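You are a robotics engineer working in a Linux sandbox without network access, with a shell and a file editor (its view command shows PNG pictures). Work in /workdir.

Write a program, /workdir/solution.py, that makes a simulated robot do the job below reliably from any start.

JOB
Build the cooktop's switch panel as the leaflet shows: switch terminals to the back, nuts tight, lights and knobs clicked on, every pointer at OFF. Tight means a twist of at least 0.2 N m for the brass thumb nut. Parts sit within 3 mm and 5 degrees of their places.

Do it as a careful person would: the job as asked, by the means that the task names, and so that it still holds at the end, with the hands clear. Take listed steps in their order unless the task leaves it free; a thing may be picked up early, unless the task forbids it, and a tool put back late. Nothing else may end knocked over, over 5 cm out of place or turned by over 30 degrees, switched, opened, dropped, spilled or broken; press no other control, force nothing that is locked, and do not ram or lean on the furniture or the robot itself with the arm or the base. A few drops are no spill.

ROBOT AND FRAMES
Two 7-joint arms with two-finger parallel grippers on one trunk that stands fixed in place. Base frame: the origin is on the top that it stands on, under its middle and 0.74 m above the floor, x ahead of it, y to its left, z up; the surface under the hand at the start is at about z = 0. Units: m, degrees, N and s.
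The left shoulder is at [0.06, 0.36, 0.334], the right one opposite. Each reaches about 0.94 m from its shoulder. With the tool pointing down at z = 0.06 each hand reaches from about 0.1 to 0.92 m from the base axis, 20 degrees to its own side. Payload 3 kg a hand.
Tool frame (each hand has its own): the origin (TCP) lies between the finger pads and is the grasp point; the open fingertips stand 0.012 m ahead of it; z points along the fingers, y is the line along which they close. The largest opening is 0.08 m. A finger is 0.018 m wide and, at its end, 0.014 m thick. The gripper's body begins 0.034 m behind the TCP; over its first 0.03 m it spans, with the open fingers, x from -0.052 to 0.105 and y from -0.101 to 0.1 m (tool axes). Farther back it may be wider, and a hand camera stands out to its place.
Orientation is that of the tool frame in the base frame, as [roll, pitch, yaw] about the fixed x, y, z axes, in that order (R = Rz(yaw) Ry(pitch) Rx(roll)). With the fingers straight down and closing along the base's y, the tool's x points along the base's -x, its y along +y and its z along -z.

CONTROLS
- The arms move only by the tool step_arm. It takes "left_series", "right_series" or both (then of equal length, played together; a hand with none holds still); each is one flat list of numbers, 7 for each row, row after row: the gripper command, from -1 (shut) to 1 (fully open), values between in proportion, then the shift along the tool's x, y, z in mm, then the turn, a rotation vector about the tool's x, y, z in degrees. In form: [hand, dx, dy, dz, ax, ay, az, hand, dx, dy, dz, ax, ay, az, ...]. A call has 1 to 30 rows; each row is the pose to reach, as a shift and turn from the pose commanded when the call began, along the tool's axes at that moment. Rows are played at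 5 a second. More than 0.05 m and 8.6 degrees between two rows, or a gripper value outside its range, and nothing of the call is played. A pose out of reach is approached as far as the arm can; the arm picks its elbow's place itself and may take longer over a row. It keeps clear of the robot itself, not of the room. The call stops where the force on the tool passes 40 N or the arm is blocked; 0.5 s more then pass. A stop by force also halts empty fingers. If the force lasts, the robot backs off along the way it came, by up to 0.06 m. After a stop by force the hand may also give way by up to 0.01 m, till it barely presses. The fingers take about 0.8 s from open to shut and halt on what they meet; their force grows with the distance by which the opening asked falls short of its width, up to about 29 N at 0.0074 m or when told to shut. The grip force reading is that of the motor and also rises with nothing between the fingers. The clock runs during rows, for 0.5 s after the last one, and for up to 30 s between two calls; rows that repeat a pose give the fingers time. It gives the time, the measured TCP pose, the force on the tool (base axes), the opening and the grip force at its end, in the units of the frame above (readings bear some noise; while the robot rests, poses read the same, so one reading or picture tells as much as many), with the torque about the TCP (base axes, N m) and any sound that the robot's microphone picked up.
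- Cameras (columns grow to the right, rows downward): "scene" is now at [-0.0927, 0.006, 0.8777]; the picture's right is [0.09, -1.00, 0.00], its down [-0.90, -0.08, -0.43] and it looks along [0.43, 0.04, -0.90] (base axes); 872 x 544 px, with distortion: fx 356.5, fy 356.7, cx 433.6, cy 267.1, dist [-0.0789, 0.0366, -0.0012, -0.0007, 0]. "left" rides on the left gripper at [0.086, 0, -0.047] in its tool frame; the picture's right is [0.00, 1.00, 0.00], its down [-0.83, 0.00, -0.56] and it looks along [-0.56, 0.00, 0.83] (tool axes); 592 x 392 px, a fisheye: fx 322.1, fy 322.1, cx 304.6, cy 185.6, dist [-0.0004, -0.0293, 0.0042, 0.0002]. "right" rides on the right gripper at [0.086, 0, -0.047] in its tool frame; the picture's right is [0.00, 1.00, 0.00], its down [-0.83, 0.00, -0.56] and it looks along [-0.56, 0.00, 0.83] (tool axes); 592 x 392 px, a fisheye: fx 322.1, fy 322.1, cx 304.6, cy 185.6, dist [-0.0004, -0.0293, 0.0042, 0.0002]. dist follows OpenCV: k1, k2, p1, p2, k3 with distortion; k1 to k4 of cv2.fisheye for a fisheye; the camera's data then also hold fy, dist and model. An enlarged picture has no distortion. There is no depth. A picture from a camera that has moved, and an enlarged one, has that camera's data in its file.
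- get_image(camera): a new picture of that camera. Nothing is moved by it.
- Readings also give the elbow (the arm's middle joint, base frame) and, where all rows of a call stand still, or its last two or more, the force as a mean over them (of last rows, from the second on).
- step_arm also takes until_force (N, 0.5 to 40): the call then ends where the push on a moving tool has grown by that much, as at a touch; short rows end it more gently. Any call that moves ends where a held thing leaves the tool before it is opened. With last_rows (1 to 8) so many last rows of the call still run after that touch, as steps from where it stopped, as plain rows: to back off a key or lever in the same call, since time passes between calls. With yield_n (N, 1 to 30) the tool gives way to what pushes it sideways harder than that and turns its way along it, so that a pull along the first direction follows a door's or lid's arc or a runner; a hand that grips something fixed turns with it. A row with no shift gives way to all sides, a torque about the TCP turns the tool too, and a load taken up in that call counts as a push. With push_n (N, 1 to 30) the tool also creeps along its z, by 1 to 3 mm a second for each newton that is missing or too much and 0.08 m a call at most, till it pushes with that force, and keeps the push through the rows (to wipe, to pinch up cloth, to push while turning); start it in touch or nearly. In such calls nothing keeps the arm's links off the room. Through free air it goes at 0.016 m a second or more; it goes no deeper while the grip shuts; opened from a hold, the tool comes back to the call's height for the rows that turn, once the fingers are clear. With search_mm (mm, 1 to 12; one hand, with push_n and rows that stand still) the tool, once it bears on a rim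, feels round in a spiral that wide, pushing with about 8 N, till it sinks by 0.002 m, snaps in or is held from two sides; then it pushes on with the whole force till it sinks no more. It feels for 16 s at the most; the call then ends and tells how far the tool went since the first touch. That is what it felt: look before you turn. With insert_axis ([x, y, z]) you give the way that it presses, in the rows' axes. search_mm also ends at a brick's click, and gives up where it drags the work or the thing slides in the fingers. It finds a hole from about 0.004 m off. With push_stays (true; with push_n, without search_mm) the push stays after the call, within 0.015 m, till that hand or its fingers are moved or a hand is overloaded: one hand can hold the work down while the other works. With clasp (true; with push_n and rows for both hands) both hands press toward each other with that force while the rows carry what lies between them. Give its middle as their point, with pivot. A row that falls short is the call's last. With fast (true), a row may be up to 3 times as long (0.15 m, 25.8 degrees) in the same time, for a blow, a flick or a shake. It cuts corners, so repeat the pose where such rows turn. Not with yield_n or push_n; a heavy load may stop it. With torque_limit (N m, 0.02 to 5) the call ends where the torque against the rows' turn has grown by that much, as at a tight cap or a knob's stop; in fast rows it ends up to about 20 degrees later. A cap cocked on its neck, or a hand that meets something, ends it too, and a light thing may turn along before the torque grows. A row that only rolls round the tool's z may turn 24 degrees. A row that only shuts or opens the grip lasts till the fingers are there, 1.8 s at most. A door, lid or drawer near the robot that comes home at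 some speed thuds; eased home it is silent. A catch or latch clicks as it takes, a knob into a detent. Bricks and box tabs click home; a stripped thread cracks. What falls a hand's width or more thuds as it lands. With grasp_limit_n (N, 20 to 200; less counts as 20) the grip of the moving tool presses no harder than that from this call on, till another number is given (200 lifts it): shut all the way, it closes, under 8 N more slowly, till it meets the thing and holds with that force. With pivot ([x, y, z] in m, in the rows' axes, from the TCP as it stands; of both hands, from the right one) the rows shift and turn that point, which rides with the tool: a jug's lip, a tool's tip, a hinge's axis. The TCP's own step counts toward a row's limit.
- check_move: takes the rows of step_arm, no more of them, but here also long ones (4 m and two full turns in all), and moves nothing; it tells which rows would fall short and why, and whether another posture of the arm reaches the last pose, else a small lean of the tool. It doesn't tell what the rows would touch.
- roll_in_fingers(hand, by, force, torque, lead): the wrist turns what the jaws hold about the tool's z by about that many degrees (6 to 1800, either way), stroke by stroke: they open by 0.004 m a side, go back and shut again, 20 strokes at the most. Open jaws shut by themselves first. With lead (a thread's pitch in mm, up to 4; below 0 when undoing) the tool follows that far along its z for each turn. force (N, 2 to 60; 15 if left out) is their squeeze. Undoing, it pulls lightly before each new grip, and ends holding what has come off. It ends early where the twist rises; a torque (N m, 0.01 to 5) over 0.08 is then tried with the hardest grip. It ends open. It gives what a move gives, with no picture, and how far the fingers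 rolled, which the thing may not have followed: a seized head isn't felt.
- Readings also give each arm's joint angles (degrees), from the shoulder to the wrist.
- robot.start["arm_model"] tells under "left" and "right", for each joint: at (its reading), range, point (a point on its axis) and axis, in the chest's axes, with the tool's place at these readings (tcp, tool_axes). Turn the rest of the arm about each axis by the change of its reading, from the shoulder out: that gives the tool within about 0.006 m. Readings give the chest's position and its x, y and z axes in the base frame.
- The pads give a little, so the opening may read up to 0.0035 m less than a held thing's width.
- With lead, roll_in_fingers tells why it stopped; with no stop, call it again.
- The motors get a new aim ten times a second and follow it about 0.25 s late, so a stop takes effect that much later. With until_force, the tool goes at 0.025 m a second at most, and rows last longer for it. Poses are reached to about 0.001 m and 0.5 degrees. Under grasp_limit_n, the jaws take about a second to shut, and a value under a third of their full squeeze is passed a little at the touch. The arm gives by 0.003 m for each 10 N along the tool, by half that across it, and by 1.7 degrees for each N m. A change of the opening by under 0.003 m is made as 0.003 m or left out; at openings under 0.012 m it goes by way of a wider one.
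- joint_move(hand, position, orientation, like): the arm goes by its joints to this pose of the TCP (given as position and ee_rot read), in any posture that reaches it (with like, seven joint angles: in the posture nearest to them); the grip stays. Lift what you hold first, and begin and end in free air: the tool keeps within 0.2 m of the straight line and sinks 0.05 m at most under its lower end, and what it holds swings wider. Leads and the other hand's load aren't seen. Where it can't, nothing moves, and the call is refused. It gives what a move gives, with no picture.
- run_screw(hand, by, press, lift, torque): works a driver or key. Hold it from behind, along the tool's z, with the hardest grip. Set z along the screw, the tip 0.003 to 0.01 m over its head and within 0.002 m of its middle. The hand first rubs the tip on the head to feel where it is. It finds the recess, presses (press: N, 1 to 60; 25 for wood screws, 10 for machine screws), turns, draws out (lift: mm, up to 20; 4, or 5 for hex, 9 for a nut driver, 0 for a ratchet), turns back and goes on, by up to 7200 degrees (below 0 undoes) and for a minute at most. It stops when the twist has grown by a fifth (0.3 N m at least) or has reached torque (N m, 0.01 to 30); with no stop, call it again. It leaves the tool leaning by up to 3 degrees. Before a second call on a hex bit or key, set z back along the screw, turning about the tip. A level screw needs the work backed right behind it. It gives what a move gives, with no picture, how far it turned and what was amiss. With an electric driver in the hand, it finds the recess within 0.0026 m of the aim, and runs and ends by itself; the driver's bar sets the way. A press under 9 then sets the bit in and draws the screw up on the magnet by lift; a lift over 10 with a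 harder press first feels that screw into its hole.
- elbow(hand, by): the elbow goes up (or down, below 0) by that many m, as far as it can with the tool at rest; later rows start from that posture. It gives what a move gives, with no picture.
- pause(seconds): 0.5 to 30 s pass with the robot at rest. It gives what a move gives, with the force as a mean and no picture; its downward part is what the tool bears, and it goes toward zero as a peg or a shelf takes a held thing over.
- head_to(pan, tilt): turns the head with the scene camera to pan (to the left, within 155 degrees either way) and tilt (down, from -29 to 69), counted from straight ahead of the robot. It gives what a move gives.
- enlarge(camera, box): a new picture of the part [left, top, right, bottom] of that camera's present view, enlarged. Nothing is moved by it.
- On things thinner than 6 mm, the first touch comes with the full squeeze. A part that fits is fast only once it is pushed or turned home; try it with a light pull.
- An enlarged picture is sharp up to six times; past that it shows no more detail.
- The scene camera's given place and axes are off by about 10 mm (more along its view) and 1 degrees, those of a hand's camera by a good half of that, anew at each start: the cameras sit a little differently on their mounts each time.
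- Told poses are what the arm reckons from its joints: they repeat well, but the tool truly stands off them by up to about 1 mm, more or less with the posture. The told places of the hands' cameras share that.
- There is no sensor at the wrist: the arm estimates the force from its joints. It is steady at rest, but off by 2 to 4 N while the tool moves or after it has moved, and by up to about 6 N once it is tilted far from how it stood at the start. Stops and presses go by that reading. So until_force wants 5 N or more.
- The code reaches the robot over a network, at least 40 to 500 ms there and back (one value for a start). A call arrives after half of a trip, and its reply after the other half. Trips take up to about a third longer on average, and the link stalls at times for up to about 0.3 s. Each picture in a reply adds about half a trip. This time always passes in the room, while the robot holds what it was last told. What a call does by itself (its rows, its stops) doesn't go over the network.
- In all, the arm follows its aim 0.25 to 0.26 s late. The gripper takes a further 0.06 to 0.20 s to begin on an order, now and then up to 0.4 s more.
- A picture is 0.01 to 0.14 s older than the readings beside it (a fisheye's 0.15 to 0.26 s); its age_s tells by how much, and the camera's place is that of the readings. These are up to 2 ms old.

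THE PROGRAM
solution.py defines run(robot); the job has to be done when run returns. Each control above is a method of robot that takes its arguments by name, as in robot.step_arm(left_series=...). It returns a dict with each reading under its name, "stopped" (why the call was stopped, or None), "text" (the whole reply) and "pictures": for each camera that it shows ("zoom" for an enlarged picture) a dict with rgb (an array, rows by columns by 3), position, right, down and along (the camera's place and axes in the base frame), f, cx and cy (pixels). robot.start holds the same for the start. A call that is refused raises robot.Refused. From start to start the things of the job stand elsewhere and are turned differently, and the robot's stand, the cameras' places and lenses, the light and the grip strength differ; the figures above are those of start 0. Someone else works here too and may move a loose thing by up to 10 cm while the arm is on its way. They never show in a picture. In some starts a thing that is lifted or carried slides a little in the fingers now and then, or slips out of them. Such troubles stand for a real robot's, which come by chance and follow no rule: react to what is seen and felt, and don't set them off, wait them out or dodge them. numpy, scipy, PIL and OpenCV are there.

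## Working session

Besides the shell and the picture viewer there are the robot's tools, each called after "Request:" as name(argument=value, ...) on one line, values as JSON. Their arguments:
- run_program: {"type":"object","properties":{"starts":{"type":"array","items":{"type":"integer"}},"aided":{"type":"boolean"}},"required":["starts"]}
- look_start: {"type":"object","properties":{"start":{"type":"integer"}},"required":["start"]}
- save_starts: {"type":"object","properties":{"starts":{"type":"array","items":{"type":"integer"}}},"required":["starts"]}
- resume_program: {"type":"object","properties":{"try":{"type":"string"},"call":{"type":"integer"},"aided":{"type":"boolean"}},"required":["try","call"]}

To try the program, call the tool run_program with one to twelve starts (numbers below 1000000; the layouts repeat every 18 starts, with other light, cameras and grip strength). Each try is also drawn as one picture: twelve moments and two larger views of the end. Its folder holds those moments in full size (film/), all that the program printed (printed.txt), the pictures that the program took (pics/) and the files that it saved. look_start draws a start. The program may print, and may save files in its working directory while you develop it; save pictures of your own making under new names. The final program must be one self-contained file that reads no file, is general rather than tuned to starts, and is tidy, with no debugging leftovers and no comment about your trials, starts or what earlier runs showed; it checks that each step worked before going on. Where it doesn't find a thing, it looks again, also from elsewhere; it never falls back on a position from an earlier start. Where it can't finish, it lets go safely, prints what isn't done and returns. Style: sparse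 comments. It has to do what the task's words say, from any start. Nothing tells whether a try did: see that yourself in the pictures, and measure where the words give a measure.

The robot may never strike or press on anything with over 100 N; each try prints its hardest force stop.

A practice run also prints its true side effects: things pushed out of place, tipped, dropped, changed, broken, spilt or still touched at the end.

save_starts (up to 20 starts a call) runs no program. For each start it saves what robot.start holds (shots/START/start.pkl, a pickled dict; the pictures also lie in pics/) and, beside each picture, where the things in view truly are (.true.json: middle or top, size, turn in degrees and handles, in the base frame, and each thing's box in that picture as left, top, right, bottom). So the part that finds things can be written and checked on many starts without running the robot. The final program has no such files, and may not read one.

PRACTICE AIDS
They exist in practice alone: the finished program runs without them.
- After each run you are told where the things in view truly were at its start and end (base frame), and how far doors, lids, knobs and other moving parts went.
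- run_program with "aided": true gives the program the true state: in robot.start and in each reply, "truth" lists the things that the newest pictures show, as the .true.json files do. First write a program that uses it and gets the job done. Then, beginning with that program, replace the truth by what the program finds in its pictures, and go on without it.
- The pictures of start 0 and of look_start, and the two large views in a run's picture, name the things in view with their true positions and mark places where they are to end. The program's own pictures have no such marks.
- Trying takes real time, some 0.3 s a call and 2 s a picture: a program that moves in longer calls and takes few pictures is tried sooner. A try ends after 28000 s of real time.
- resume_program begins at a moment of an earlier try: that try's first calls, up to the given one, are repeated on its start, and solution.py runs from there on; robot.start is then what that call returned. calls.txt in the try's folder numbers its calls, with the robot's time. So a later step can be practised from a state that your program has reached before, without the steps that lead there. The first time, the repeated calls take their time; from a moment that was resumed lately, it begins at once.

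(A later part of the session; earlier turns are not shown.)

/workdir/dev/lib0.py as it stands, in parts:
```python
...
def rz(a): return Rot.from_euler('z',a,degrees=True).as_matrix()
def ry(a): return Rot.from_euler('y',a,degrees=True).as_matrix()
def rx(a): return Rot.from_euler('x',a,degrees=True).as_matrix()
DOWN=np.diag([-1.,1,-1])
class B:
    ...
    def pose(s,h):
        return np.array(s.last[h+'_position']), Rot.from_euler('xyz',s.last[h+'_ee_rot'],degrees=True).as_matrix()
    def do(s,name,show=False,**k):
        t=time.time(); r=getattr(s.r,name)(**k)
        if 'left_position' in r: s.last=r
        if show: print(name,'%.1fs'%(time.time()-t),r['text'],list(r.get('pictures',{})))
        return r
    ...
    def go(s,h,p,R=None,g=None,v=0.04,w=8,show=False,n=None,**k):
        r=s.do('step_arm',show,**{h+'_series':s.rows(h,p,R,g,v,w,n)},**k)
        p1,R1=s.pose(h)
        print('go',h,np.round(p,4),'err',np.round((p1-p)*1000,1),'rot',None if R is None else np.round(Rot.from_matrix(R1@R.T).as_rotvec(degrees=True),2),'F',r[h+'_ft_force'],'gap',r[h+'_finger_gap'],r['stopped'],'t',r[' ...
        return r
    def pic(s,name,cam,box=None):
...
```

View /workdir/pics/t.png

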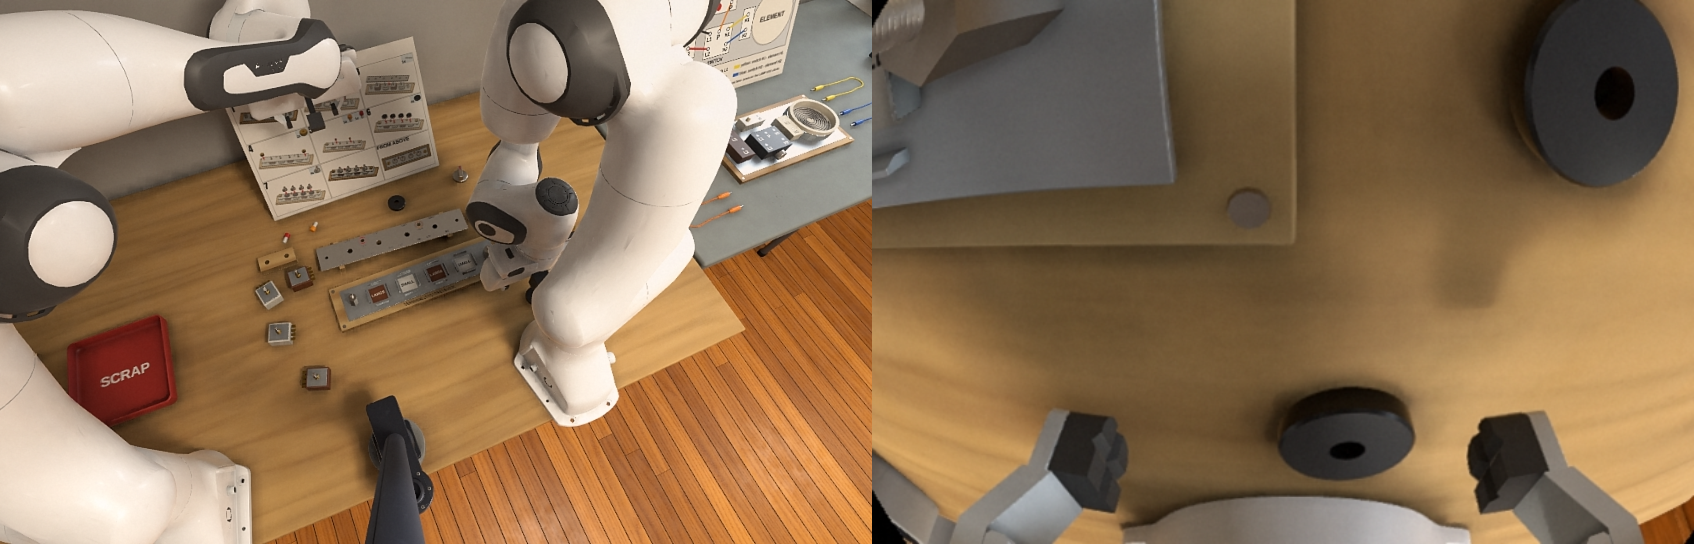

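```bash
cd /workdir
cat >> dev/lib0.py <<'EOF'
def project(p,X):
    X=np.atleast_2d(X)-p['position'];c=np.stack([X@p['right'],X@p['down'],X@p['along']],-1)
    x=c[:,:2]/c[:,2:];r=np.linalg.norm(x,axis=1,keepdims=True)+1e-12;k=p.get('dist')
    if p.get('model')=='fisheye':
        t=np.arctan(r);x=x/r*t*(1+k[0]*t**2+k[1]*t**4+k[2]*t**6+k[3]*t**8)
    elif p.get('model')=='radial': x=x*(1+k[0]*r**2+k[1]*r**4)
    return x*[p['f'],p.get('fy',p['f'])]+[p['cx'],p['cy']]
def handcam(b,h):
    p,R=b.pose(h);c=dict(b.r.start['pictures'][h])
    c['position']=p+R@[.086,0,-.047];c['right']=R@[0,1,0];c['down']=R@[-.826,0,-.5635];c['along']=R@[-.5635,0,.826]
    return c
def zoom(b,name,h,X,rad):
    c=handcam(b,h) if h!='scene' else b.scene
    X=np.atleast_2d(X);P=np.vstack([X+np.array(d)*rad for d in([1,0,0],[-1,0,0],[0,1,0],[0,-1,0],[0,0,1],[0,0,-1])])
    u=project(c,P);H,W=c['rgb'].shape[:2]
    box=[int(max(0,u[:,0].min())),int(max(0,u[:,1].min())),int(min(W,u[:,0].max())),int(min(H,u[:,1].max()))]
    return b.pic(name,h,box)
EOF
cat > solution.py <<'EOF'
import sys,os; sys.path.insert(0,'/workdir/dev')
from kin import *
def run(robot):
    b=B(robot); b.scene=robot.start['pictures']['scene']
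    C=np.array([.31,.055,.02])
    def view(h,name,X,yaw,rad,d=0.2,tilt=0):
        R=rz(yaw)@ry(tilt)@DOWN
        cam=np.array(X)-d*(R@[-.45,0,.893])
        p=cam-R@[.086,0,-.047]
        assert p[2]>0.085,p
        b.go(h,p,R);b.do('pause',seconds=.5)
        zoom(b,name,h,X,rad)
    b.go('right',[.4,-.5,.3],DOWN)
    b.go('left',[.4,.2,.2],DOWN)
    i=0
    for yaw,tilt,dy in [(0,0,0),(0,20,.09),(0,20,-.09),(-60,0,.09),(-120,0,0),(-180,0,0),(-180,20,.09),(-180,20,-.09),(-100,20,-.09),(45,10,0)]:
        view('left','L%d'%i,C+[0,dy,0],yaw,.11 if dy==0 else .075,.22 if dy==0 else .17,tilt);i+=1
    view('left','plateA',[.41,.14,.019],0,.085,.17,15)
    view('left','plateB',[.405,-.03,.019],0,.085,.17,15)
    view('left','plateC',[.408,.057,.019],0,.18,.24,15)
    view('left','light0',[.509,.352,.006],0,.018,.17,-10)
    view('left','block',[.46,.31,.02],0,.05,.17,-10)
    view('left','sw0',[.397,.392,.02],-45,.04,.17,0)
    view('left','sw1',[.397,.392,.02],-135,.04,.17,-15)
    view('left','sw2',[.397,.392,.02],-225,.04,.17,-15)
    b.go('left',[.35,.1,.25],rz(-90)@DOWN)
    for g in (1,0,-.7,-1):
        b.go('left',[.35,.1,.25],rz(-90)@DOWN,g=g,n=6);b.pic('fL%d'%(g*10),'left',[100,220,500,392])
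    b.go('left',[.42,.0,.25],rx(-80)@rz(90)@DOWN,g=0)
    zoom(b,'hand_side','scene',[.42,.06,.27],.15)
    b.go('left',[.35,.5,.3],DOWN,g=1)
    i=0
    for yaw,tilt,dy in [(0,0,0),(0,20,.09),(0,20,-.09),(60,0,.09),(120,0,0),(180,0,0),(180,20,.09),(180,20,-.09),(100,20,-.09),(0,10,-.09)]:
        view('right','R%d'%i,C+[0,dy,0],yaw,.11 if dy==0 else .075,.22 if dy==0 else .17,tilt);i+=1
    view('right','knob0',[.448,-.207,.012],0,.025,.17,0)
    view('right','knob1',[.448,-.207,.012],90,.025,.17,-10)
    view('right','nut0',[.336,-.224,.008],90,.02,.17,0)
    view('right','ring0',[.385,-.439,.005],90,.027,.17,0)
EOF
```

```text
(no output)
```

Request:
run_program(starts=[0], aided=true)

```text
start 0: the program ran to its end; ended at 148 s after 110 calls; force stops 0; side effects: none; picture: runs/006_start0/film.png
truly, at the start (base frame, m): brown burner switch middle [0.207, 0.241, 0.026], turned -116.0 degrees; white burner switch middle [0.246, 0.351, 0.026], turned 112.0 degrees; brown burner switch middle [0.382, 0.298, 0.026], turned -73.0 degrees; white burner switch middle [0.397, 0.392, 0.026], turned -135.0 degrees; dial plate middle [0.408, 0.057, 0.018], turned -92.0 degrees; dial ring middle [0.226, -0.22, 0.005], turned -76.0 degrees; dial ring middle [0.263, -0.414, 0.005], turned 158.0 degrees; dial ring middle [0.15, -0.053, 0.005], turned -158.0 degrees; dial ring middle [0.385, -0.439, 0.005], turned -59.0 degrees; brass thumb nut middle [0.24, -0.295, 0.008], turned 20.0 degrees; brass thumb nut middle [0.336, -0.224, 0.008], turned 157.0 degrees; red pilot light middle [0.509, 0.352, 0.007], turned -89.0 degrees; orange pilot light middle [0.504, 0.239, 0.006], turned 20.0 degrees; burner knob middle [0.448, -0.207, 0.012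], turned -97.0 degrees; burner knob middle [0.391, -0.324, 0.012], turned -101.0 degrees; burner knob middle [0.486, -0.088, 0.012], turned 73.0 degrees
truly, at the end (base frame, m): brown burner switch middle [0.207, 0.241, 0.026], turned -116.0 degrees; white burner switch middle [0.246, 0.351, 0.026], turned 112.0 degrees; brown burner switch middle [0.382, 0.298, 0.026], turned -73.0 degrees; white burner switch middle [0.397, 0.392, 0.026], turned -135.0 degrees; dial plate middle [0.408, 0.057, 0.018], turned -92.0 degrees; dial ring middle [0.226, -0.22, 0.005], turned -76.0 degrees; dial ring middle [0.263, -0.414, 0.005], turned 158.0 degrees; dial ring middle [0.15, -0.053, 0.005], turned -158.0 degrees; dial ring middle [0.385, -0.439, 0.005], turned -59.0 degrees; brass thumb nut middle [0.24, -0.295, 0.008], turned 20.0 degrees; brass thumb nut middle [0.336, -0.224, 0.008], turned 157.0 degrees; red pilot light middle [0.509, 0.352, 0.007], turned -89.0 degrees; orange pilot light middle [0.504, 0.239, 0.006], turned 20.0 degrees; burner knob middle [0.448, -0.207, 0.012], turned -97.0 degrees; burner knob middle [0.391, -0.324, 0.012], turned -101.0 degrees; burner knob middle [0.486, -0.088, 0.012], turned 73.0 degrees
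0.3 -0.1] rot [ 0.4 -0.1  0.1] F [0.9, 0.2, 0.1] gap 0.0 None t 84.6
pic fL-10 (592, 592, 3) 331.5 0.9s
go left [0.42 0.   0.25] err [-0.4  0.1  0.3] rot [-0.2   0.14  0.21] F [-1.5, -1.7, 1.5] gap 0.04 None t 90.3
pic hand_side (545, 872, 3) 1659.0 1.3s
go left [0.35 0.5  0.3 ] err [1.2 0.2 0.6] rot [-0.2 -0.2 -0.2] F [-0.3, -0.1, 0.4] gap 0.0801 None t 94.5
go right [0.297  0.055  0.1695] err [-0.1 -0.9  0.4] rot [-0.1 -0.   0. ] F [-1.0, 0.5, 0.8] gap 0.0801 None t 98.3
pic R0 (592, 592, 3) 510.4 0.8s
go right [0.3548 0.145  0.1152] err [ 0.2 -0.6 -0.6] rot [-0.09 -0.    0.23] F [-2.7, -1.3, 0.3] gap 0.0801 None t 101.3
pic R1 (592, 592, 3) 581.7 0.8s
go right [ 0.3548 -0.035   0.1152] err [-1.2 -0.   0.3] rot [ 0.09 -0.1  -0.23] F [-2.4, -1.3, -0.3] gap 0.0801 None t 104.6
pic R2 (592, 592, 3) 586.3 0.8s
go right [0.3148 0.1532 0.1248] err [0.6 0.6 1. ] rot [-0.12  0.19 -0.  ] F [-0.1, -0.5, 0.1] gap 0.0801 None t 108.5
pic R3 (592, 592, 3) 700.0 0.9s
go right [0.3165 0.0437 0.1695] err [-0.1 -0.2 -0.7] rot [ 0.19 -0.12  0.4 ] F [0.5, 0.9, 0.5] gap 0.0801 None t 112.3
pic R4 (592, 592, 3) 596.1 0.9s
go right [0.323  0.055  0.1695] err [ 0.6  0.  -0.1] rot [ 0.1 -0.2  0.1] F [0.2, -1.4, 0.7] gap 0.0801 None t 116.1
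pic R5 (592, 592, 3) 510.4 1.0s
go right [0.2652 0.145  0.1152] err [ 0.4  0.1 -0.1] rot [-0.09  0.2  -0.23] F [0.7, 0.5, 1.1] gap 0.0801 None t 119.1
pic R6 (592, 592, 3) 584.2 1.0s
go right [ 0.2652 -0.035   0.1152] err [-0.5 -0.4  0.3] rot [-0.  0.  0.] F [1.4, 0.0, 1.6] gap 0.0801 None t 122.6
pic R7 (592, 592, 3) 584.2 0.9s
go right [0.3022 0.0091 0.1152] err [-0.6  0.  -0.2] rot [ 0.02 -0.09  0.03] F [-0.6, 0.8, 0.4] gap 0.0801 None t 126.8
pic R8 (592, 592, 3) 597.7 0.8s
go right [ 0.3376 -0.035   0.1216] err [-0.6 -0.4 -0.3] rot [ 0.2  -0.1  -0.23] F [0.0, -0.2, -0.2] gap 0.0801 None t 131.6
pic R9 (592, 592, 3) 581.1 0.9s
go right [ 0.4575 -0.207   0.1168] err [-0.6 -0.7 -0. ] rot [-0.   0.1 -0. ] F [-1.0, 0.4, 0.9] gap 0.0801 None t 135.0
pic knob0 (592, 592, 3) 1965.9 0.8s
go right [ 0.448  -0.2158  0.1169] err [-0.2  0.7  0.1] rot [-0.1  0.  -0.1] F [0.0, -1.8, 0.6] gap 0.0801 None t 139.7
pic knob1 (592, 592, 3) 1945.8 0.9s
go right [ 0.336  -0.2145  0.1128] err [ 0.4 -0.3  0.4] rot [ 0.  -0.   0.1] F [0.7, -0.6, 0.1] gap 0.0801 None t 142.6
pic nut0 (592, 592, 3) 2208.4 0.9s
go right [ 0.385  -0.4295  0.1098] err [-1.   0.2  0.5] rot [-0.1 -0.2 -0.1] F [0.3, 0.2, -0.1] gap 0.0801 None t 146.1
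pic ring0 (592, 592, 3) 1802.8 0.9s
```

```bash
cd /workdir && cat > dev/mont.py <<'EOF'
import sys,cv2,numpy as np,glob,os
def mont(files,cols,size,out='/workdir/pics/t.png'):
    ims=[]
    for f in files:
        im=cv2.imread(f) if isinstance(f,str) else f
        s=size/max(im.shape[:2]);im=cv2.resize(im,None,fx=s,fy=s,interpolation=cv2.INTER_AREA)
        if isinstance(f,str): cv2.putText(im,os.path.basename(f)[:-4],(4,16),0,.55,(0,255,0),1)
        ims.append(im)
    H=max(i.shape[0] for i in ims)
    ims=[cv2.copyMakeBorder(i,0,H-i.shape[0],0,size-i.shape[1],0) for i in ims]
    while len(ims)%cols: ims.append(np.zeros_like(ims[0]))
    cv2.imwrite(out,np.vstack([np.hstack(ims[i:i+cols]) for i in range(0,len(ims),cols)]))
if __name__=='__main__':
    d=glob.glob('/workdir/runs/%s*'%sys.argv[1])[0]
    fs=[]
    for n in sys.argv[4:]: fs+=sorted(glob.glob(d+'/'+n+'.png'))
    mont(fs,int(sys.argv[2]),int(sys.argv[3]))
EOF
python3 dev/mont.py 006 4 440 L0 L1 L5 L6 plateA block light0 sw1 sw2 knob0 knob1 nut0 ring0 fL10 fL-7 hand_side
```

```text
(no output)
```

View /workdir/pics/t.png

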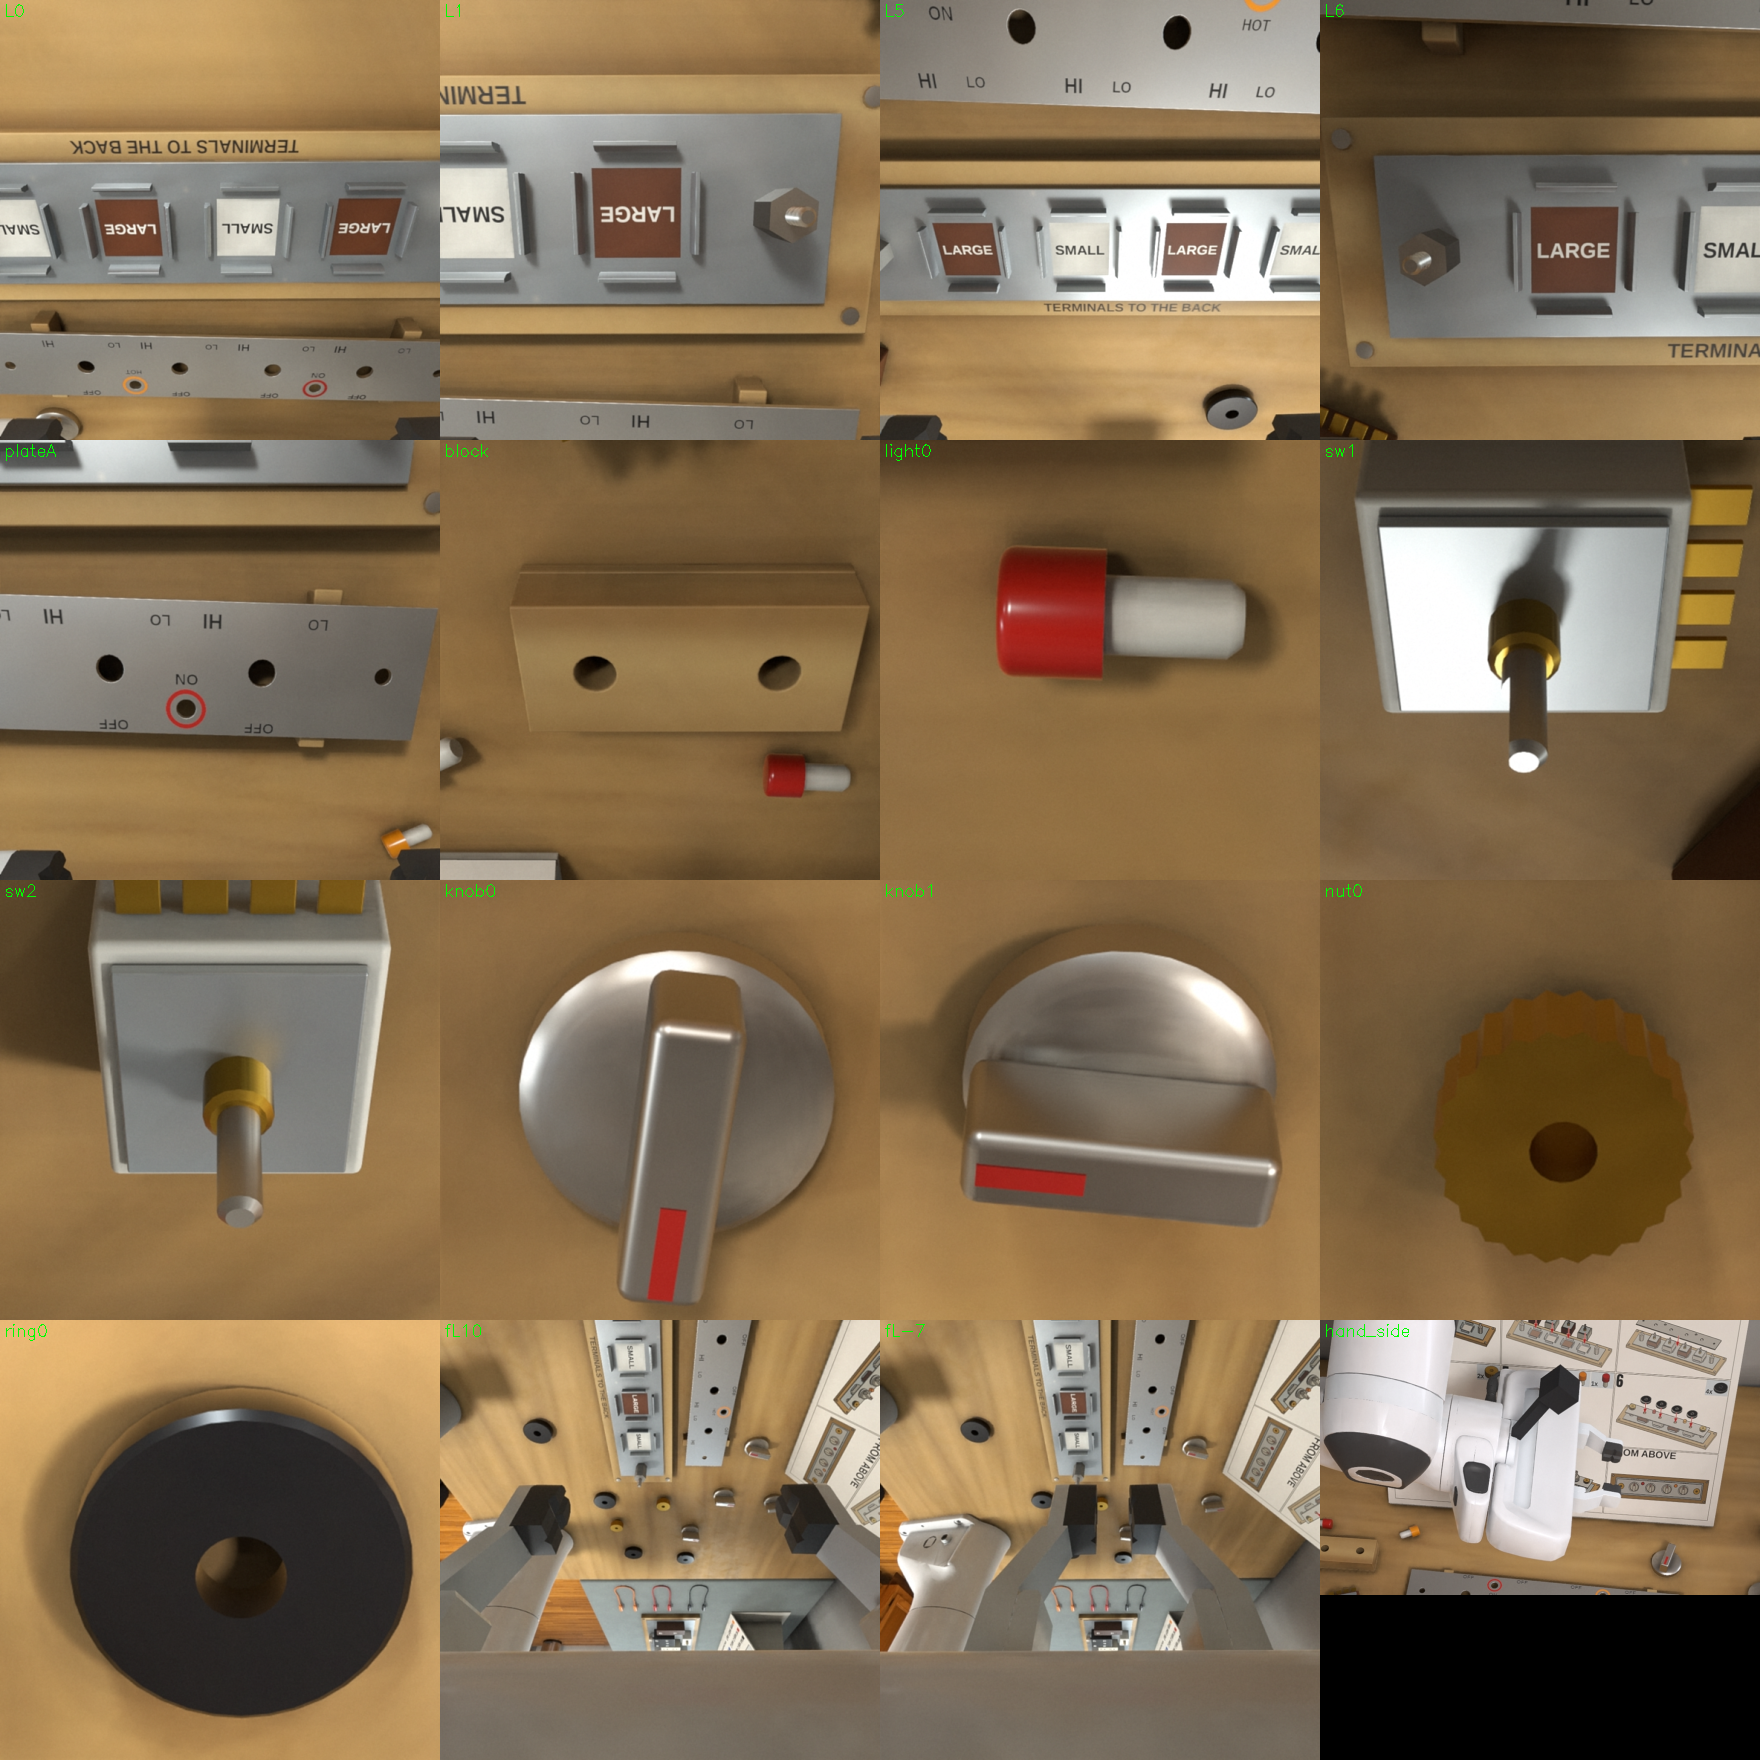

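```bash
cd /workdir/dev && cat > ba0.py <<'EOF'
from lib0 import *
from scipy.optimize import least_squares
np.set_printoptions(precision=2,suppress=True,linewidth=200)
D='/workdir/runs/006_start0/'
def load(n,d=D): return pickle.load(open(d+n+'.pkl','rb'))[0]
def fix(p,d):
    q=dict(p);R=np.stack([p['right'],p['down'],p['along']],1);u,_,v=np.linalg.svd(R);R=u@v
    q['position']=p['position']+R@d[:3];R=R@Rot.from_rotvec(d[3:]).as_matrix()
    q['right'],q['down'],q['along']=R.T;return q
def back(p,u,z):
    u=np.atleast_2d(u);x=(u-[p['cx'],p['cy']])/p['f']
    d=x[:,:1]*p['right']+x[:,1:]*p['down']+p['along']
    return p['position']+d*((z-p['position'][2])/d[:,2:])
def quads(p):
    im=cv2.GaussianBlur(p['rgb'].astype(np.float32),(0,0),.7)+8
    m=(np.log(im[...,0]/im[...,1])>.42)&(np.log(im[...,1]/im[...,2])<.5)
    out=[]
    for c in cv2.findContours(m.astype(np.uint8),0,1)[0]:
        if cv2.contourArea(c)<1500: continue
        if c.min()<4 or c.max()>587: continue
        h=cv2.convexHull(c);a=cv2.approxPolyDP(h,.04*cv2.arcLength(h,1),1)
        if len(a)!=4: continue
        a=a[:,0].astype(float);L=[]
        g=im[...,1]+im[...,2]
        for i in range(4):
            A,B_=a[i],a[(i+1)%4];t=(B_-A)/np.linalg.norm(B_-A);n=np.array([-t[1],t[0]])
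            P=A+np.linspace(.15,.85,30)[:,None]*(B_-A);s=np.arange(-4,4.01,.25)
            Q=(P[:,None]+s[None,:,None]*n).astype(np.float32)
            v=abs(np.diff(cv2.remap(g,Q[...,0],Q[...,1],cv2.INTER_CUBIC),axis=1));v=np.maximum(v-.5*v.max(1,keepdims=True),0)
            o=(v*(s[1:]-.125)).sum(1)/v.sum(1);E=P+o[:,None]*n
            vx,vy,x0,y0=cv2.fitLine(E.astype(np.float32),cv2.DIST_HUBER,0,.01,.01)[:,0];L.append(np.array([vy,-vx,vx*y0-vy*x0]))
        X=np.array([np.cross(L[i-1],L[i]) for i in range(4)]);out.append(X[:,:2]/X[:,2:])
    return out
if __name__=='__main__':
    obs=[]
    for h in 'LR':
        for i in range(10):
            p=load(h+str(i))
            for q in quads(p):
                W=back(p,q,.015);c=W.mean(0)
                if abs(c[0]-.31)>.03 or c[1]>.2: continue
                for u,w in zip(q,W): obs.append((h,i,p,u,4*(c[1]<.08)+2*(w[0]>c[0])+(w[1]>c[1]),w))
    X0=np.array([np.mean([o[5] for o in obs if o[4]==k],0) for k in range(8)])
    def res(x):
        X=x[12:].reshape(8,3)
        return np.concatenate([(project(fix(p,x[:6] if h=='L' else x[6:12]),X[k])[0]-u)/p['f']*np.linalg.norm(X[k]-p['position'])*1000 for h,i,p,u,k,w in obs])
    s=least_squares(res,np.r_[np.zeros(12),X0.ravel()],x_scale=1e-3)
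    for d in (s.x[:6],s.x[6:12]): print(d[:3]*1000,np.degrees(d[3:]))
    X=s.x[12:].reshape(8,3);print(X*1000);r=s.fun.reshape(-1,2);print('rms',r.std())
    for h in 'LR': print(h,[tuple(r[[o[:2]==(h,i) for o in obs]].mean(0).round(2).tolist()) for i in range(10) if any(o[:2]==(h,i) for o in obs)])
    np.save('/workdir/dev/cal0.npy',s.x)
EOF
python3 ba0.py
```

```text
[  15.06   -7.37 -161.36] [-21.68  -4.85  -8.27]
[   5.22  -41.41 -140.86] [-33.11  -2.47  -5.94]
[[286.28 123.7  163.88]
 [277.91 155.91 166.98]
 [316.03 124.72 174.64]
 [311.73 162.08 175.62]
 [284.71 -19.26 187.2 ]
 [282.52  11.37 190.89]
 [306.77 -17.31 200.02]
 [305.08  14.45 199.48]]
rms 3.879245277229267
L [(0.37, 7.54), (1.7, -5.86), (-0.47, -2.31), (-2.88, 2.79), (0.79, 1.14), (-3.36, -1.18), (1.2, -4.32)]
R [(-0.65, -0.33), (1.04, -4.61), (-0.03, -1.74), (1.63, 8.18), (0.34, -1.16), (0.97, -5.22), (-2.36, 5.47)]
```

```bash
cd /workdir/dev && python3 -c "
from ba0 import *
for h in 'LR':
  for i in range(10):
    p=load(h+str(i))
    for q in quads(p):
        W=back(p,q,.015);print(h,i,(W.mean(0)*1000).round(1),np.linalg.norm(W-np.roll(W,1,0),axis=1)*1000,q.mean(0))
print({k:v for k,v in p.items() if k!='rgb'})"
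```

```text
L 0 [297.5   3.5  15. ] [34.01 34.16 34.03 34.05] [174.56 306.07]
L 0 [296.8 135.9  15. ] [33.9  33.95 33.9  33.99] [489.52 304.53]
L 1 [306.6 135.8  15. ] [18.09 33.04 12.78 15.94] [265.99 320.13]
L 2 [305.6   4.3  15. ] [34.5  19.49 34.66 15.14] [429.87 312.67]
L 2 [287.7   6.1  15. ] [28.53 15.74 31.57 11.13] [438.97 250.07]
L 3 [311.2 139.1  15. ] [15.56 33.95 16.34 27.04] [319.53 352.5 ]
L 7 [319.6   1.9  15. ] [34.93 14.81 29.97 14.96] [171.28 302.84]
L 8 [314.5   8.3  15. ] [16.89 31.6   9.15 22.71] [279.58 169.74]
L 9 [297.7 131.8  15. ] [34.14 34.1  34.29 34.32] [484.36 453.5 ]
L 9 [306.   -2.8  15. ] [19.66 29.48 17.97 33.16] [167.44 178.51]
L 9 [288.8  -1.9  15. ] [14.23 28.68 12.6  30.08] [209.48 135.62]
R 0 [303.6 137.4  15. ] [34.23 34.22 34.24 34.28] [488.27 321.76]
R 0 [303.    3.9  15. ] [34.16 34.17 34.2  34.19] [176.37 320.92]
R 1 [303.3 138.1  15. ] [27.56 34.54 33.66 33.64] [272.48 311.51]
R 2 [303.4   5.   15. ] [34.25 34.31 34.35 34.22] [432.03 311.11]
R 3 [301.  135.9  15. ] [34.35 34.38 34.35 34.37] [277.04 285.89]
R 7 [293.6   4.3  15. ] [31.28 14.98 22.64 10.84] [170.57 387.27]
R 7 [311.6   0.8  15. ] [12.02 34.25 18.45 34.15] [179.09 327.27]
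R 8 [300.5   3.3  15. ] [34.65 34.   33.43 34.29] [306.95 459.16]
R 9 [303.3   5.1  15. ] [34.33 34.44 34.38 34.27] [432.92 326.14]
{'position': array([ 0.26, -0.04,  0.18]), 'right': array([-0.,  1.,  0.]), 'down': array([ 0.91, -0.  ,  0.41]), 'along': array([ 0.41,  0.  , -0.91]), 'f': 581.1, 'cx': 297.4, 'cy': 429.1, 'age_s': 0.167}
```

```bash
cd /workdir/dev && sed -i 's/m=(np.log.*$/m=(np.log(im[...,0]\/im[...,1])-.45*np.log(im[...,1]\/im[...,2])>.17)/' ba0.py && sed -i 's/if abs(c\[0\]-.31)>.03 or c\[1\]>.2: continue/if abs(c[0]-.31)>.03 or c[1]>.2 or abs(np.linalg.norm(W-np.roll(W,1,0),axis=1)-.034).max()>.002: continue/' ba0.py && python3 ba0.py
```

```text
[-2.33  6.87  4.05] [0.4  0.13 0.26]
[-3.05  0.03  2.23] [ 0.27  0.25 -0.03]
[[286.25 117.35  15.26]
 [286.25 151.22  15.11]
 [320.13 117.35  15.27]
 [320.12 151.23  15.12]
 [286.19 -14.7   15.06]
 [286.25  19.14  15.08]
 [320.07 -14.73  15.18]
 [320.1   19.15  15.27]]
rms 0.36142527367467564
L [(0.14, -0.44), (0.48, -0.22), (0.34, -0.3), (-0.26, -0.25), (-0.32, 0.09), (-0.15, 0.48), (-0.3, 0.55), (-0.08, 0.47), (-0.31, -0.16), (0.37, -0.16)]
R [(-0.17, 0.67), (-0.0, 0.57), (-0.01, 0.29), (-0.39, 0.07), (-0.09, -0.35), (0.25, -0.31), (0.58, -0.5), (0.21, -0.54), (-0.26, -0.3), (-0.09, 0.36)]
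```

```bash
cd /workdir/dev && cat > ba1.py <<'EOF'
from ba0 import *
def observe(D,h):
    obs=[]
    for i in range(10):
        p=load(h+str(i),D)
        for q in quads(p):
            W=back(p,q,.015);c=W.mean(0)
            if abs(c[0]-.31)>.03 or c[1]>.2 or abs(np.linalg.norm(W-np.roll(W,1,0),axis=1)-.034).max()>.002: continue
            for u,w in zip(q,W): obs.append((i,p,u,4*(c[1]<.08)+2*(w[0]>c[0])+(w[1]>c[1]),w))
    return obs
M=np.array([[a*.017,c+b*.017,0] for c in(.066,-.066) for a in(-1,1) for b in(-1,1)])
if __name__=='__main__':
  out={}
  for h in 'LR':
    obs=observe(D,h)
    for free in (0,1):
        def res(x):
            X=M@Rot.from_rotvec(x[9:12]*[free,free,1]).as_matrix().T+x[6:9]
            return np.concatenate([(project(fix(p,x[:6]),X[k])[0]-u)/p['f']*np.linalg.norm(X[k]-p['position'])*1000 for i,p,u,k,w in obs])
        s=least_squares(res,np.r_[np.zeros(6),.3,.07,.015,0,0,0],x_scale=1e-3);x=s.x;r=s.fun.reshape(-1,2)
        print(h,x[:3]*1000,np.degrees(x[3:6]),x[6:9]*1000,np.degrees(x[9:]),'rms',r.std())
        print('  ',[tuple(r[[o[0]==i for o in obs]].mean(0).round(2).tolist()) for i in range(10)])
        if not free: out[h]=x
  pickle.dump(out,open('cal0.pkl','wb'))
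EOF
python3 ba1.py
```

```text
L [-1.96  6.98  4.29] [0.43 0.03 0.3 ] [303.58  68.06  15.17] [-2.12  0.   -0.01] rms 0.13904002560386167
   [(-0.06, -0.1), (0.13, 0.14), (0.11, 0.02), (-0.12, 0.06), (0.12, 0.02), (0.05, 0.06), (-0.14, 0.05), (-0.08, 0.02), (-0.01, -0.17), (-0.07, -0.04)]
L [-1.98  7.07  4.36] [0.46 0.04 0.31] [303.57  68.05  15.11] [ 0.11 -0.22 -0.01] rms 0.13310406147557216
   [(-0.05, -0.11), (0.11, 0.14), (0.07, 0.0), (-0.12, 0.09), (0.11, 0.01), (0.03, 0.06), (-0.12, 0.05), (-0.04, -0.01), (0.01, -0.15), (-0.05, -0.01)]
R [-2.62 -0.28  1.98] [ 0.19  0.18 -0.15] [302.66  68.5   14.82] [ 0.53  0.   -0.  ] rms 0.12949230899604997
   [(-0.01, 0.08), (0.06, 0.09), (0.02, -0.09), (0.02, -0.02), (0.11, -0.08), (-0.07, 0.01), (0.1, 0.1), (-0.14, -0.04), (-0.08, 0.0), (-0.04, -0.06)]
R [-2.61 -0.31  1.98] [ 0.18  0.18 -0.16] [302.65  68.49  14.81] [ 0.05 -0.19 -0.  ] rms 0.12698076630817912
   [(0.01, 0.08), (0.06, 0.1), (0.0, -0.09), (0.02, 0.01), (0.11, -0.07), (-0.08, 0.0), (0.1, 0.11), (-0.12, -0.05), (-0.08, -0.02), (-0.05, -0.07)]
```

```bash
cd /workdir/dev && cat > geo.py <<'EOF'
from ba0 import *
from mont import mont
cal=pickle.load(open('/workdir/dev/cal0.pkl','rb'))
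def V(n,h='L',d=D): return fix(load(n,d),cal[h][:6])
def ortho(p,c,yaw,z,sx,sy,res):
    a=np.arange(-sx,sx,res);b=np.arange(sy,-sy,-res)
    G=np.stack([*np.meshgrid(a,b),np.zeros((len(b),len(a)))],-1).reshape(-1,3)@rz(yaw).T+[c[0],c[1],z]
    u=project(p,G).reshape(len(b),len(a),2).astype(np.float32)
    return cv2.remap(p['rgb'],u[...,0],u[...,1],cv2.INTER_CUBIC)[...,::-1].copy()
def seg(a,b,n=20):
    a,b=np.array(a,float),np.array(b,float);P=a+np.linspace(.12,.88,n)[:,None]*(b-a)
    return P,np.tile((b-a)/np.linalg.norm(b-a),(n,1))
def circ(x,y,z,r,a0=0,a1=360,n=36):
    t=np.radians(a0+(np.arange(n)+.5)/n*(a1-a0));c,s=np.cos(t),np.sin(t)
    return np.stack([x+r*c,y+r*s,z+0*c],1),np.stack([-s,c,0*c],1)
def rect(x0,x1,y0,y1,z):
    c=[(x0,y0,z),(x1,y0,z),(x1,y1,z),(x0,y1,z)]
    return [seg(c[i],c[(i+1)%4]) for i in range(4)]
def cat(E): return np.vstack([e[0] for e in E]),np.vstack([e[1] for e in E])
def find(p,P,T,reach):
    u=project(p,P);t=project(p,P+1e-4*T)-u;t/=np.linalg.norm(t,axis=1,keepdims=True);n=t[:,::-1]*[1,-1]
    sc=p['f']/((P-p['position'])@p['along']);R=max(2,reach*np.median(sc));s=np.arange(-R-1,R+1.01,.5)
    Q=(u[:,None]+s[None,:,None]*n[:,None]).astype(np.float32)
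    im=cv2.GaussianBlur(p['rgb'].astype(np.float32),(0,0),1)
    v=cv2.remap(im,Q[...,0],Q[...,1],cv2.INTER_LINEAR);g=v[:,4:]-v[:,:-4];g=np.linalg.norm(g-.6*g.mean(2,keepdims=True),axis=2)
    k=g.argmax(1);ok=(u>R+2).all(1)&(u<589-R).all(1)&(k>0)&(k<g.shape[1]-1)&(g.max(1)>4)
    w=np.maximum(g-.6*g.max(1,keepdims=True),0)*(abs(np.arange(g.shape[1])-k[:,None])<6)
    o=(w*s[2:-2]).sum(1)/(w.sum(1)+1e-9)
    return u+o[:,None]*n,n,ok/sc
def fit(views,model,x0,free,reaches=(2,1.2,.7,.4),draw=True,cols=3,size=500):
    x=dict(x0)
    def world(x):
        P,T=cat(model(x));R=rz(x['yaw']);return (P@R.T+[x['x'],x['y'],0])/1000,T@R.T
    for reach in reaches:
        P,T=world(x);obs=[find(p,P,T,reach/1000) for p in views]
        def res(v):
            P,_=world({**x,**dict(zip(free,v))})
            return np.concatenate([((project(p,P)-e)*n).sum(1)*w*1000 for p,(e,n,w) in zip(views,obs)])
        s=least_squares(res,[x[k] for k in free],loss='cauchy',f_scale=reach/4);x.update(zip(free,s.x))
    print({k:round(float(x[k]),2) for k in free},'med',np.median(abs(s.fun[s.fun!=0])).round(3))
    if draw:
        ims=[]
        for p in views:
            im=p['rgb'][...,::-1].copy()
            for u in project(p,world(x)[0]):
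                if abs(u).max()<2000: cv2.circle(im,tuple((u*16).astype(int)),16,(0,255,0),-1,16,4)
            ims.append(im)
        PICS.extend(ims)
    return x
PICS=[]
EOF
python3 -c "
from geo import *
a=ortho(V('L1'),[.3036,.125],-90,.015,.13,.055,.0003);b=ortho(V('L2'),[.3036,-.035],-90,.015,.13,.055,.0003)
c=ortho(V('plateC'),[.408,.057],-92,.019,.26,.055,.0003)
im=np.vstack([np.hstack([a,b])[:,:c.shape[1]],c]);cv2.imwrite('/workdir/pics/t.png',im);print(a.shape,c.shape)
"
```

```text
(367, 867, 3) (367, 1734, 3)
```

View /workdir/pics/t.png

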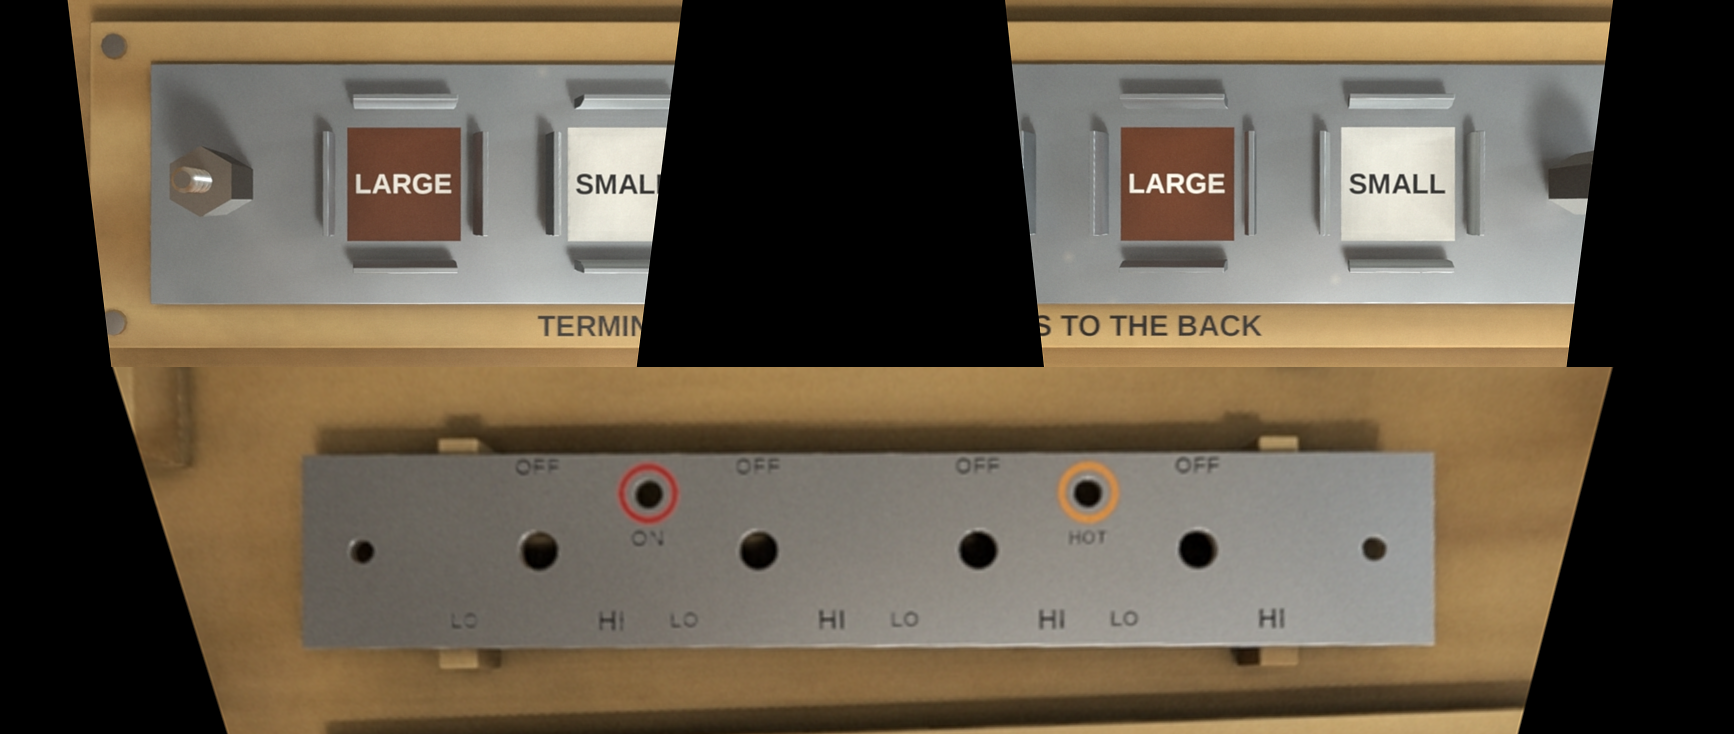

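```bash
cd /workdir/dev && python3 -c "
from geo import *
L=[V('L%d'%i) for i in (0,1,2,3,5,6,7,8,9)]
def lab(x): return sum([rect(u-x['h'],u+x['h'],-x['h'],x['h'],x['z']) for u in (-99,-33,33,99)],[])
P=fit(L,lab,dict(x=303.6,y=35,yaw=-90,h=17,z=15),['x','y','yaw','h','z'],draw=False)
fit(L,lambda x:rect(-x['a'],x['a'],-x['b'],x['b'],x['z']),dict(P,a=175,b=36),['a','b','z'],draw=False)
fit(L,lambda x:rect(-x['a'],x['a'],-x['b'],x['b'],x['z']),dict(P,a=193,b=49,z=12),['a','b','z'],draw=False)
def hexa(x):
    c=[(-x['u']+x['r']*np.cos(t),x['r']*np.sin(t),x['z']) for t in np.radians(np.arange(7)*60+30)]
    return [seg(c[i],c[i+1],8) for i in range(6)]
Z=[fix(pickle.load(open('/workdir/runs/003_start0/%s.pkl'%n,'rb'))[0],cal['L'][:6]) for n in ('a2z','a3z')]
S=[V('L1'),V('L6')]+Z
for z in (42,46): fit(S,hexa,dict(P,u=152,r=8,z=z),['u','r','z'],draw=z==46)
fit(S,lambda x:[circ(-152,0,x['z'],x['r'])],dict(P,r=2,z=59),['r','z'],reaches=(1,.6,.3))
def plate(x):
    return rect(-x['a'],x['a'],-x['b'],x['b'],x['z'])+[circ(u,0,x['z'],x['R']) for u in (-99,-33,33,99)]+[circ(s*x['u'],0,x['z'],x['r']) for s in(-1,1)]+[circ(s*66,x['v'],x['z'],x['l']) for s in(-1,1)]
x0=dict(x=408,y=57,yaw=-92,a=170,b=29,z=19,R=5.6,r=3.5,u=152,v=17,l=4.2)
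fit([V('plateA'),V('plateB'),V('plateC'),V('L5')],plate,x0,list(x0),reaches=(1.2,.8,.5),draw=False)
sw=[V('sw0'),V('sw1'),V('sw2')]
c=np.array([397,392])-rz(-135)[:2,:2]@[0,4.5]
x0=dict(x=c[0],y=c[1],yaw=-135,a=18,b=20,z=30)
Q=fit(sw,lambda x:rect(-x['a'],x['a'],-x['b'],x['b'],x['z']),x0,list(x0),reaches=(1.5,1,.6,.3))
mont(PICS,4,440)
"
```

```text
{'x': 303.57, 'y': 35.0, 'yaw': -90.01, 'h': 16.96, 'z': 15.31} med 0.071
{'a': 175.1, 'b': 36.01, 'z': 14.54} med 0.082
{'a': 194.48, 'b': 49.9, 'z': 11.18} med 0.072
{'u': 151.9, 'r': 9.02, 'z': 41.68} med 0.08
{'u': 151.91, 'r': 9.03, 'z': 41.68} med 0.08
{'r': 2.35, 'z': 56.57} med 0.115
{'x': 408.27, 'y': 56.59, 'yaw': -91.81, 'a': 170.14, 'b': 29.08, 'z': 18.6, 'R': 5.7, 'r': 3.47, 'u': 151.99, 'v': 16.86, 'l': 4.18} med 0.111
{'x': 392.83, 'y': 394.94, 'yaw': -135.38, 'a': 18.43, 'b': 19.51, 'z': 29.61} med 0.043
```

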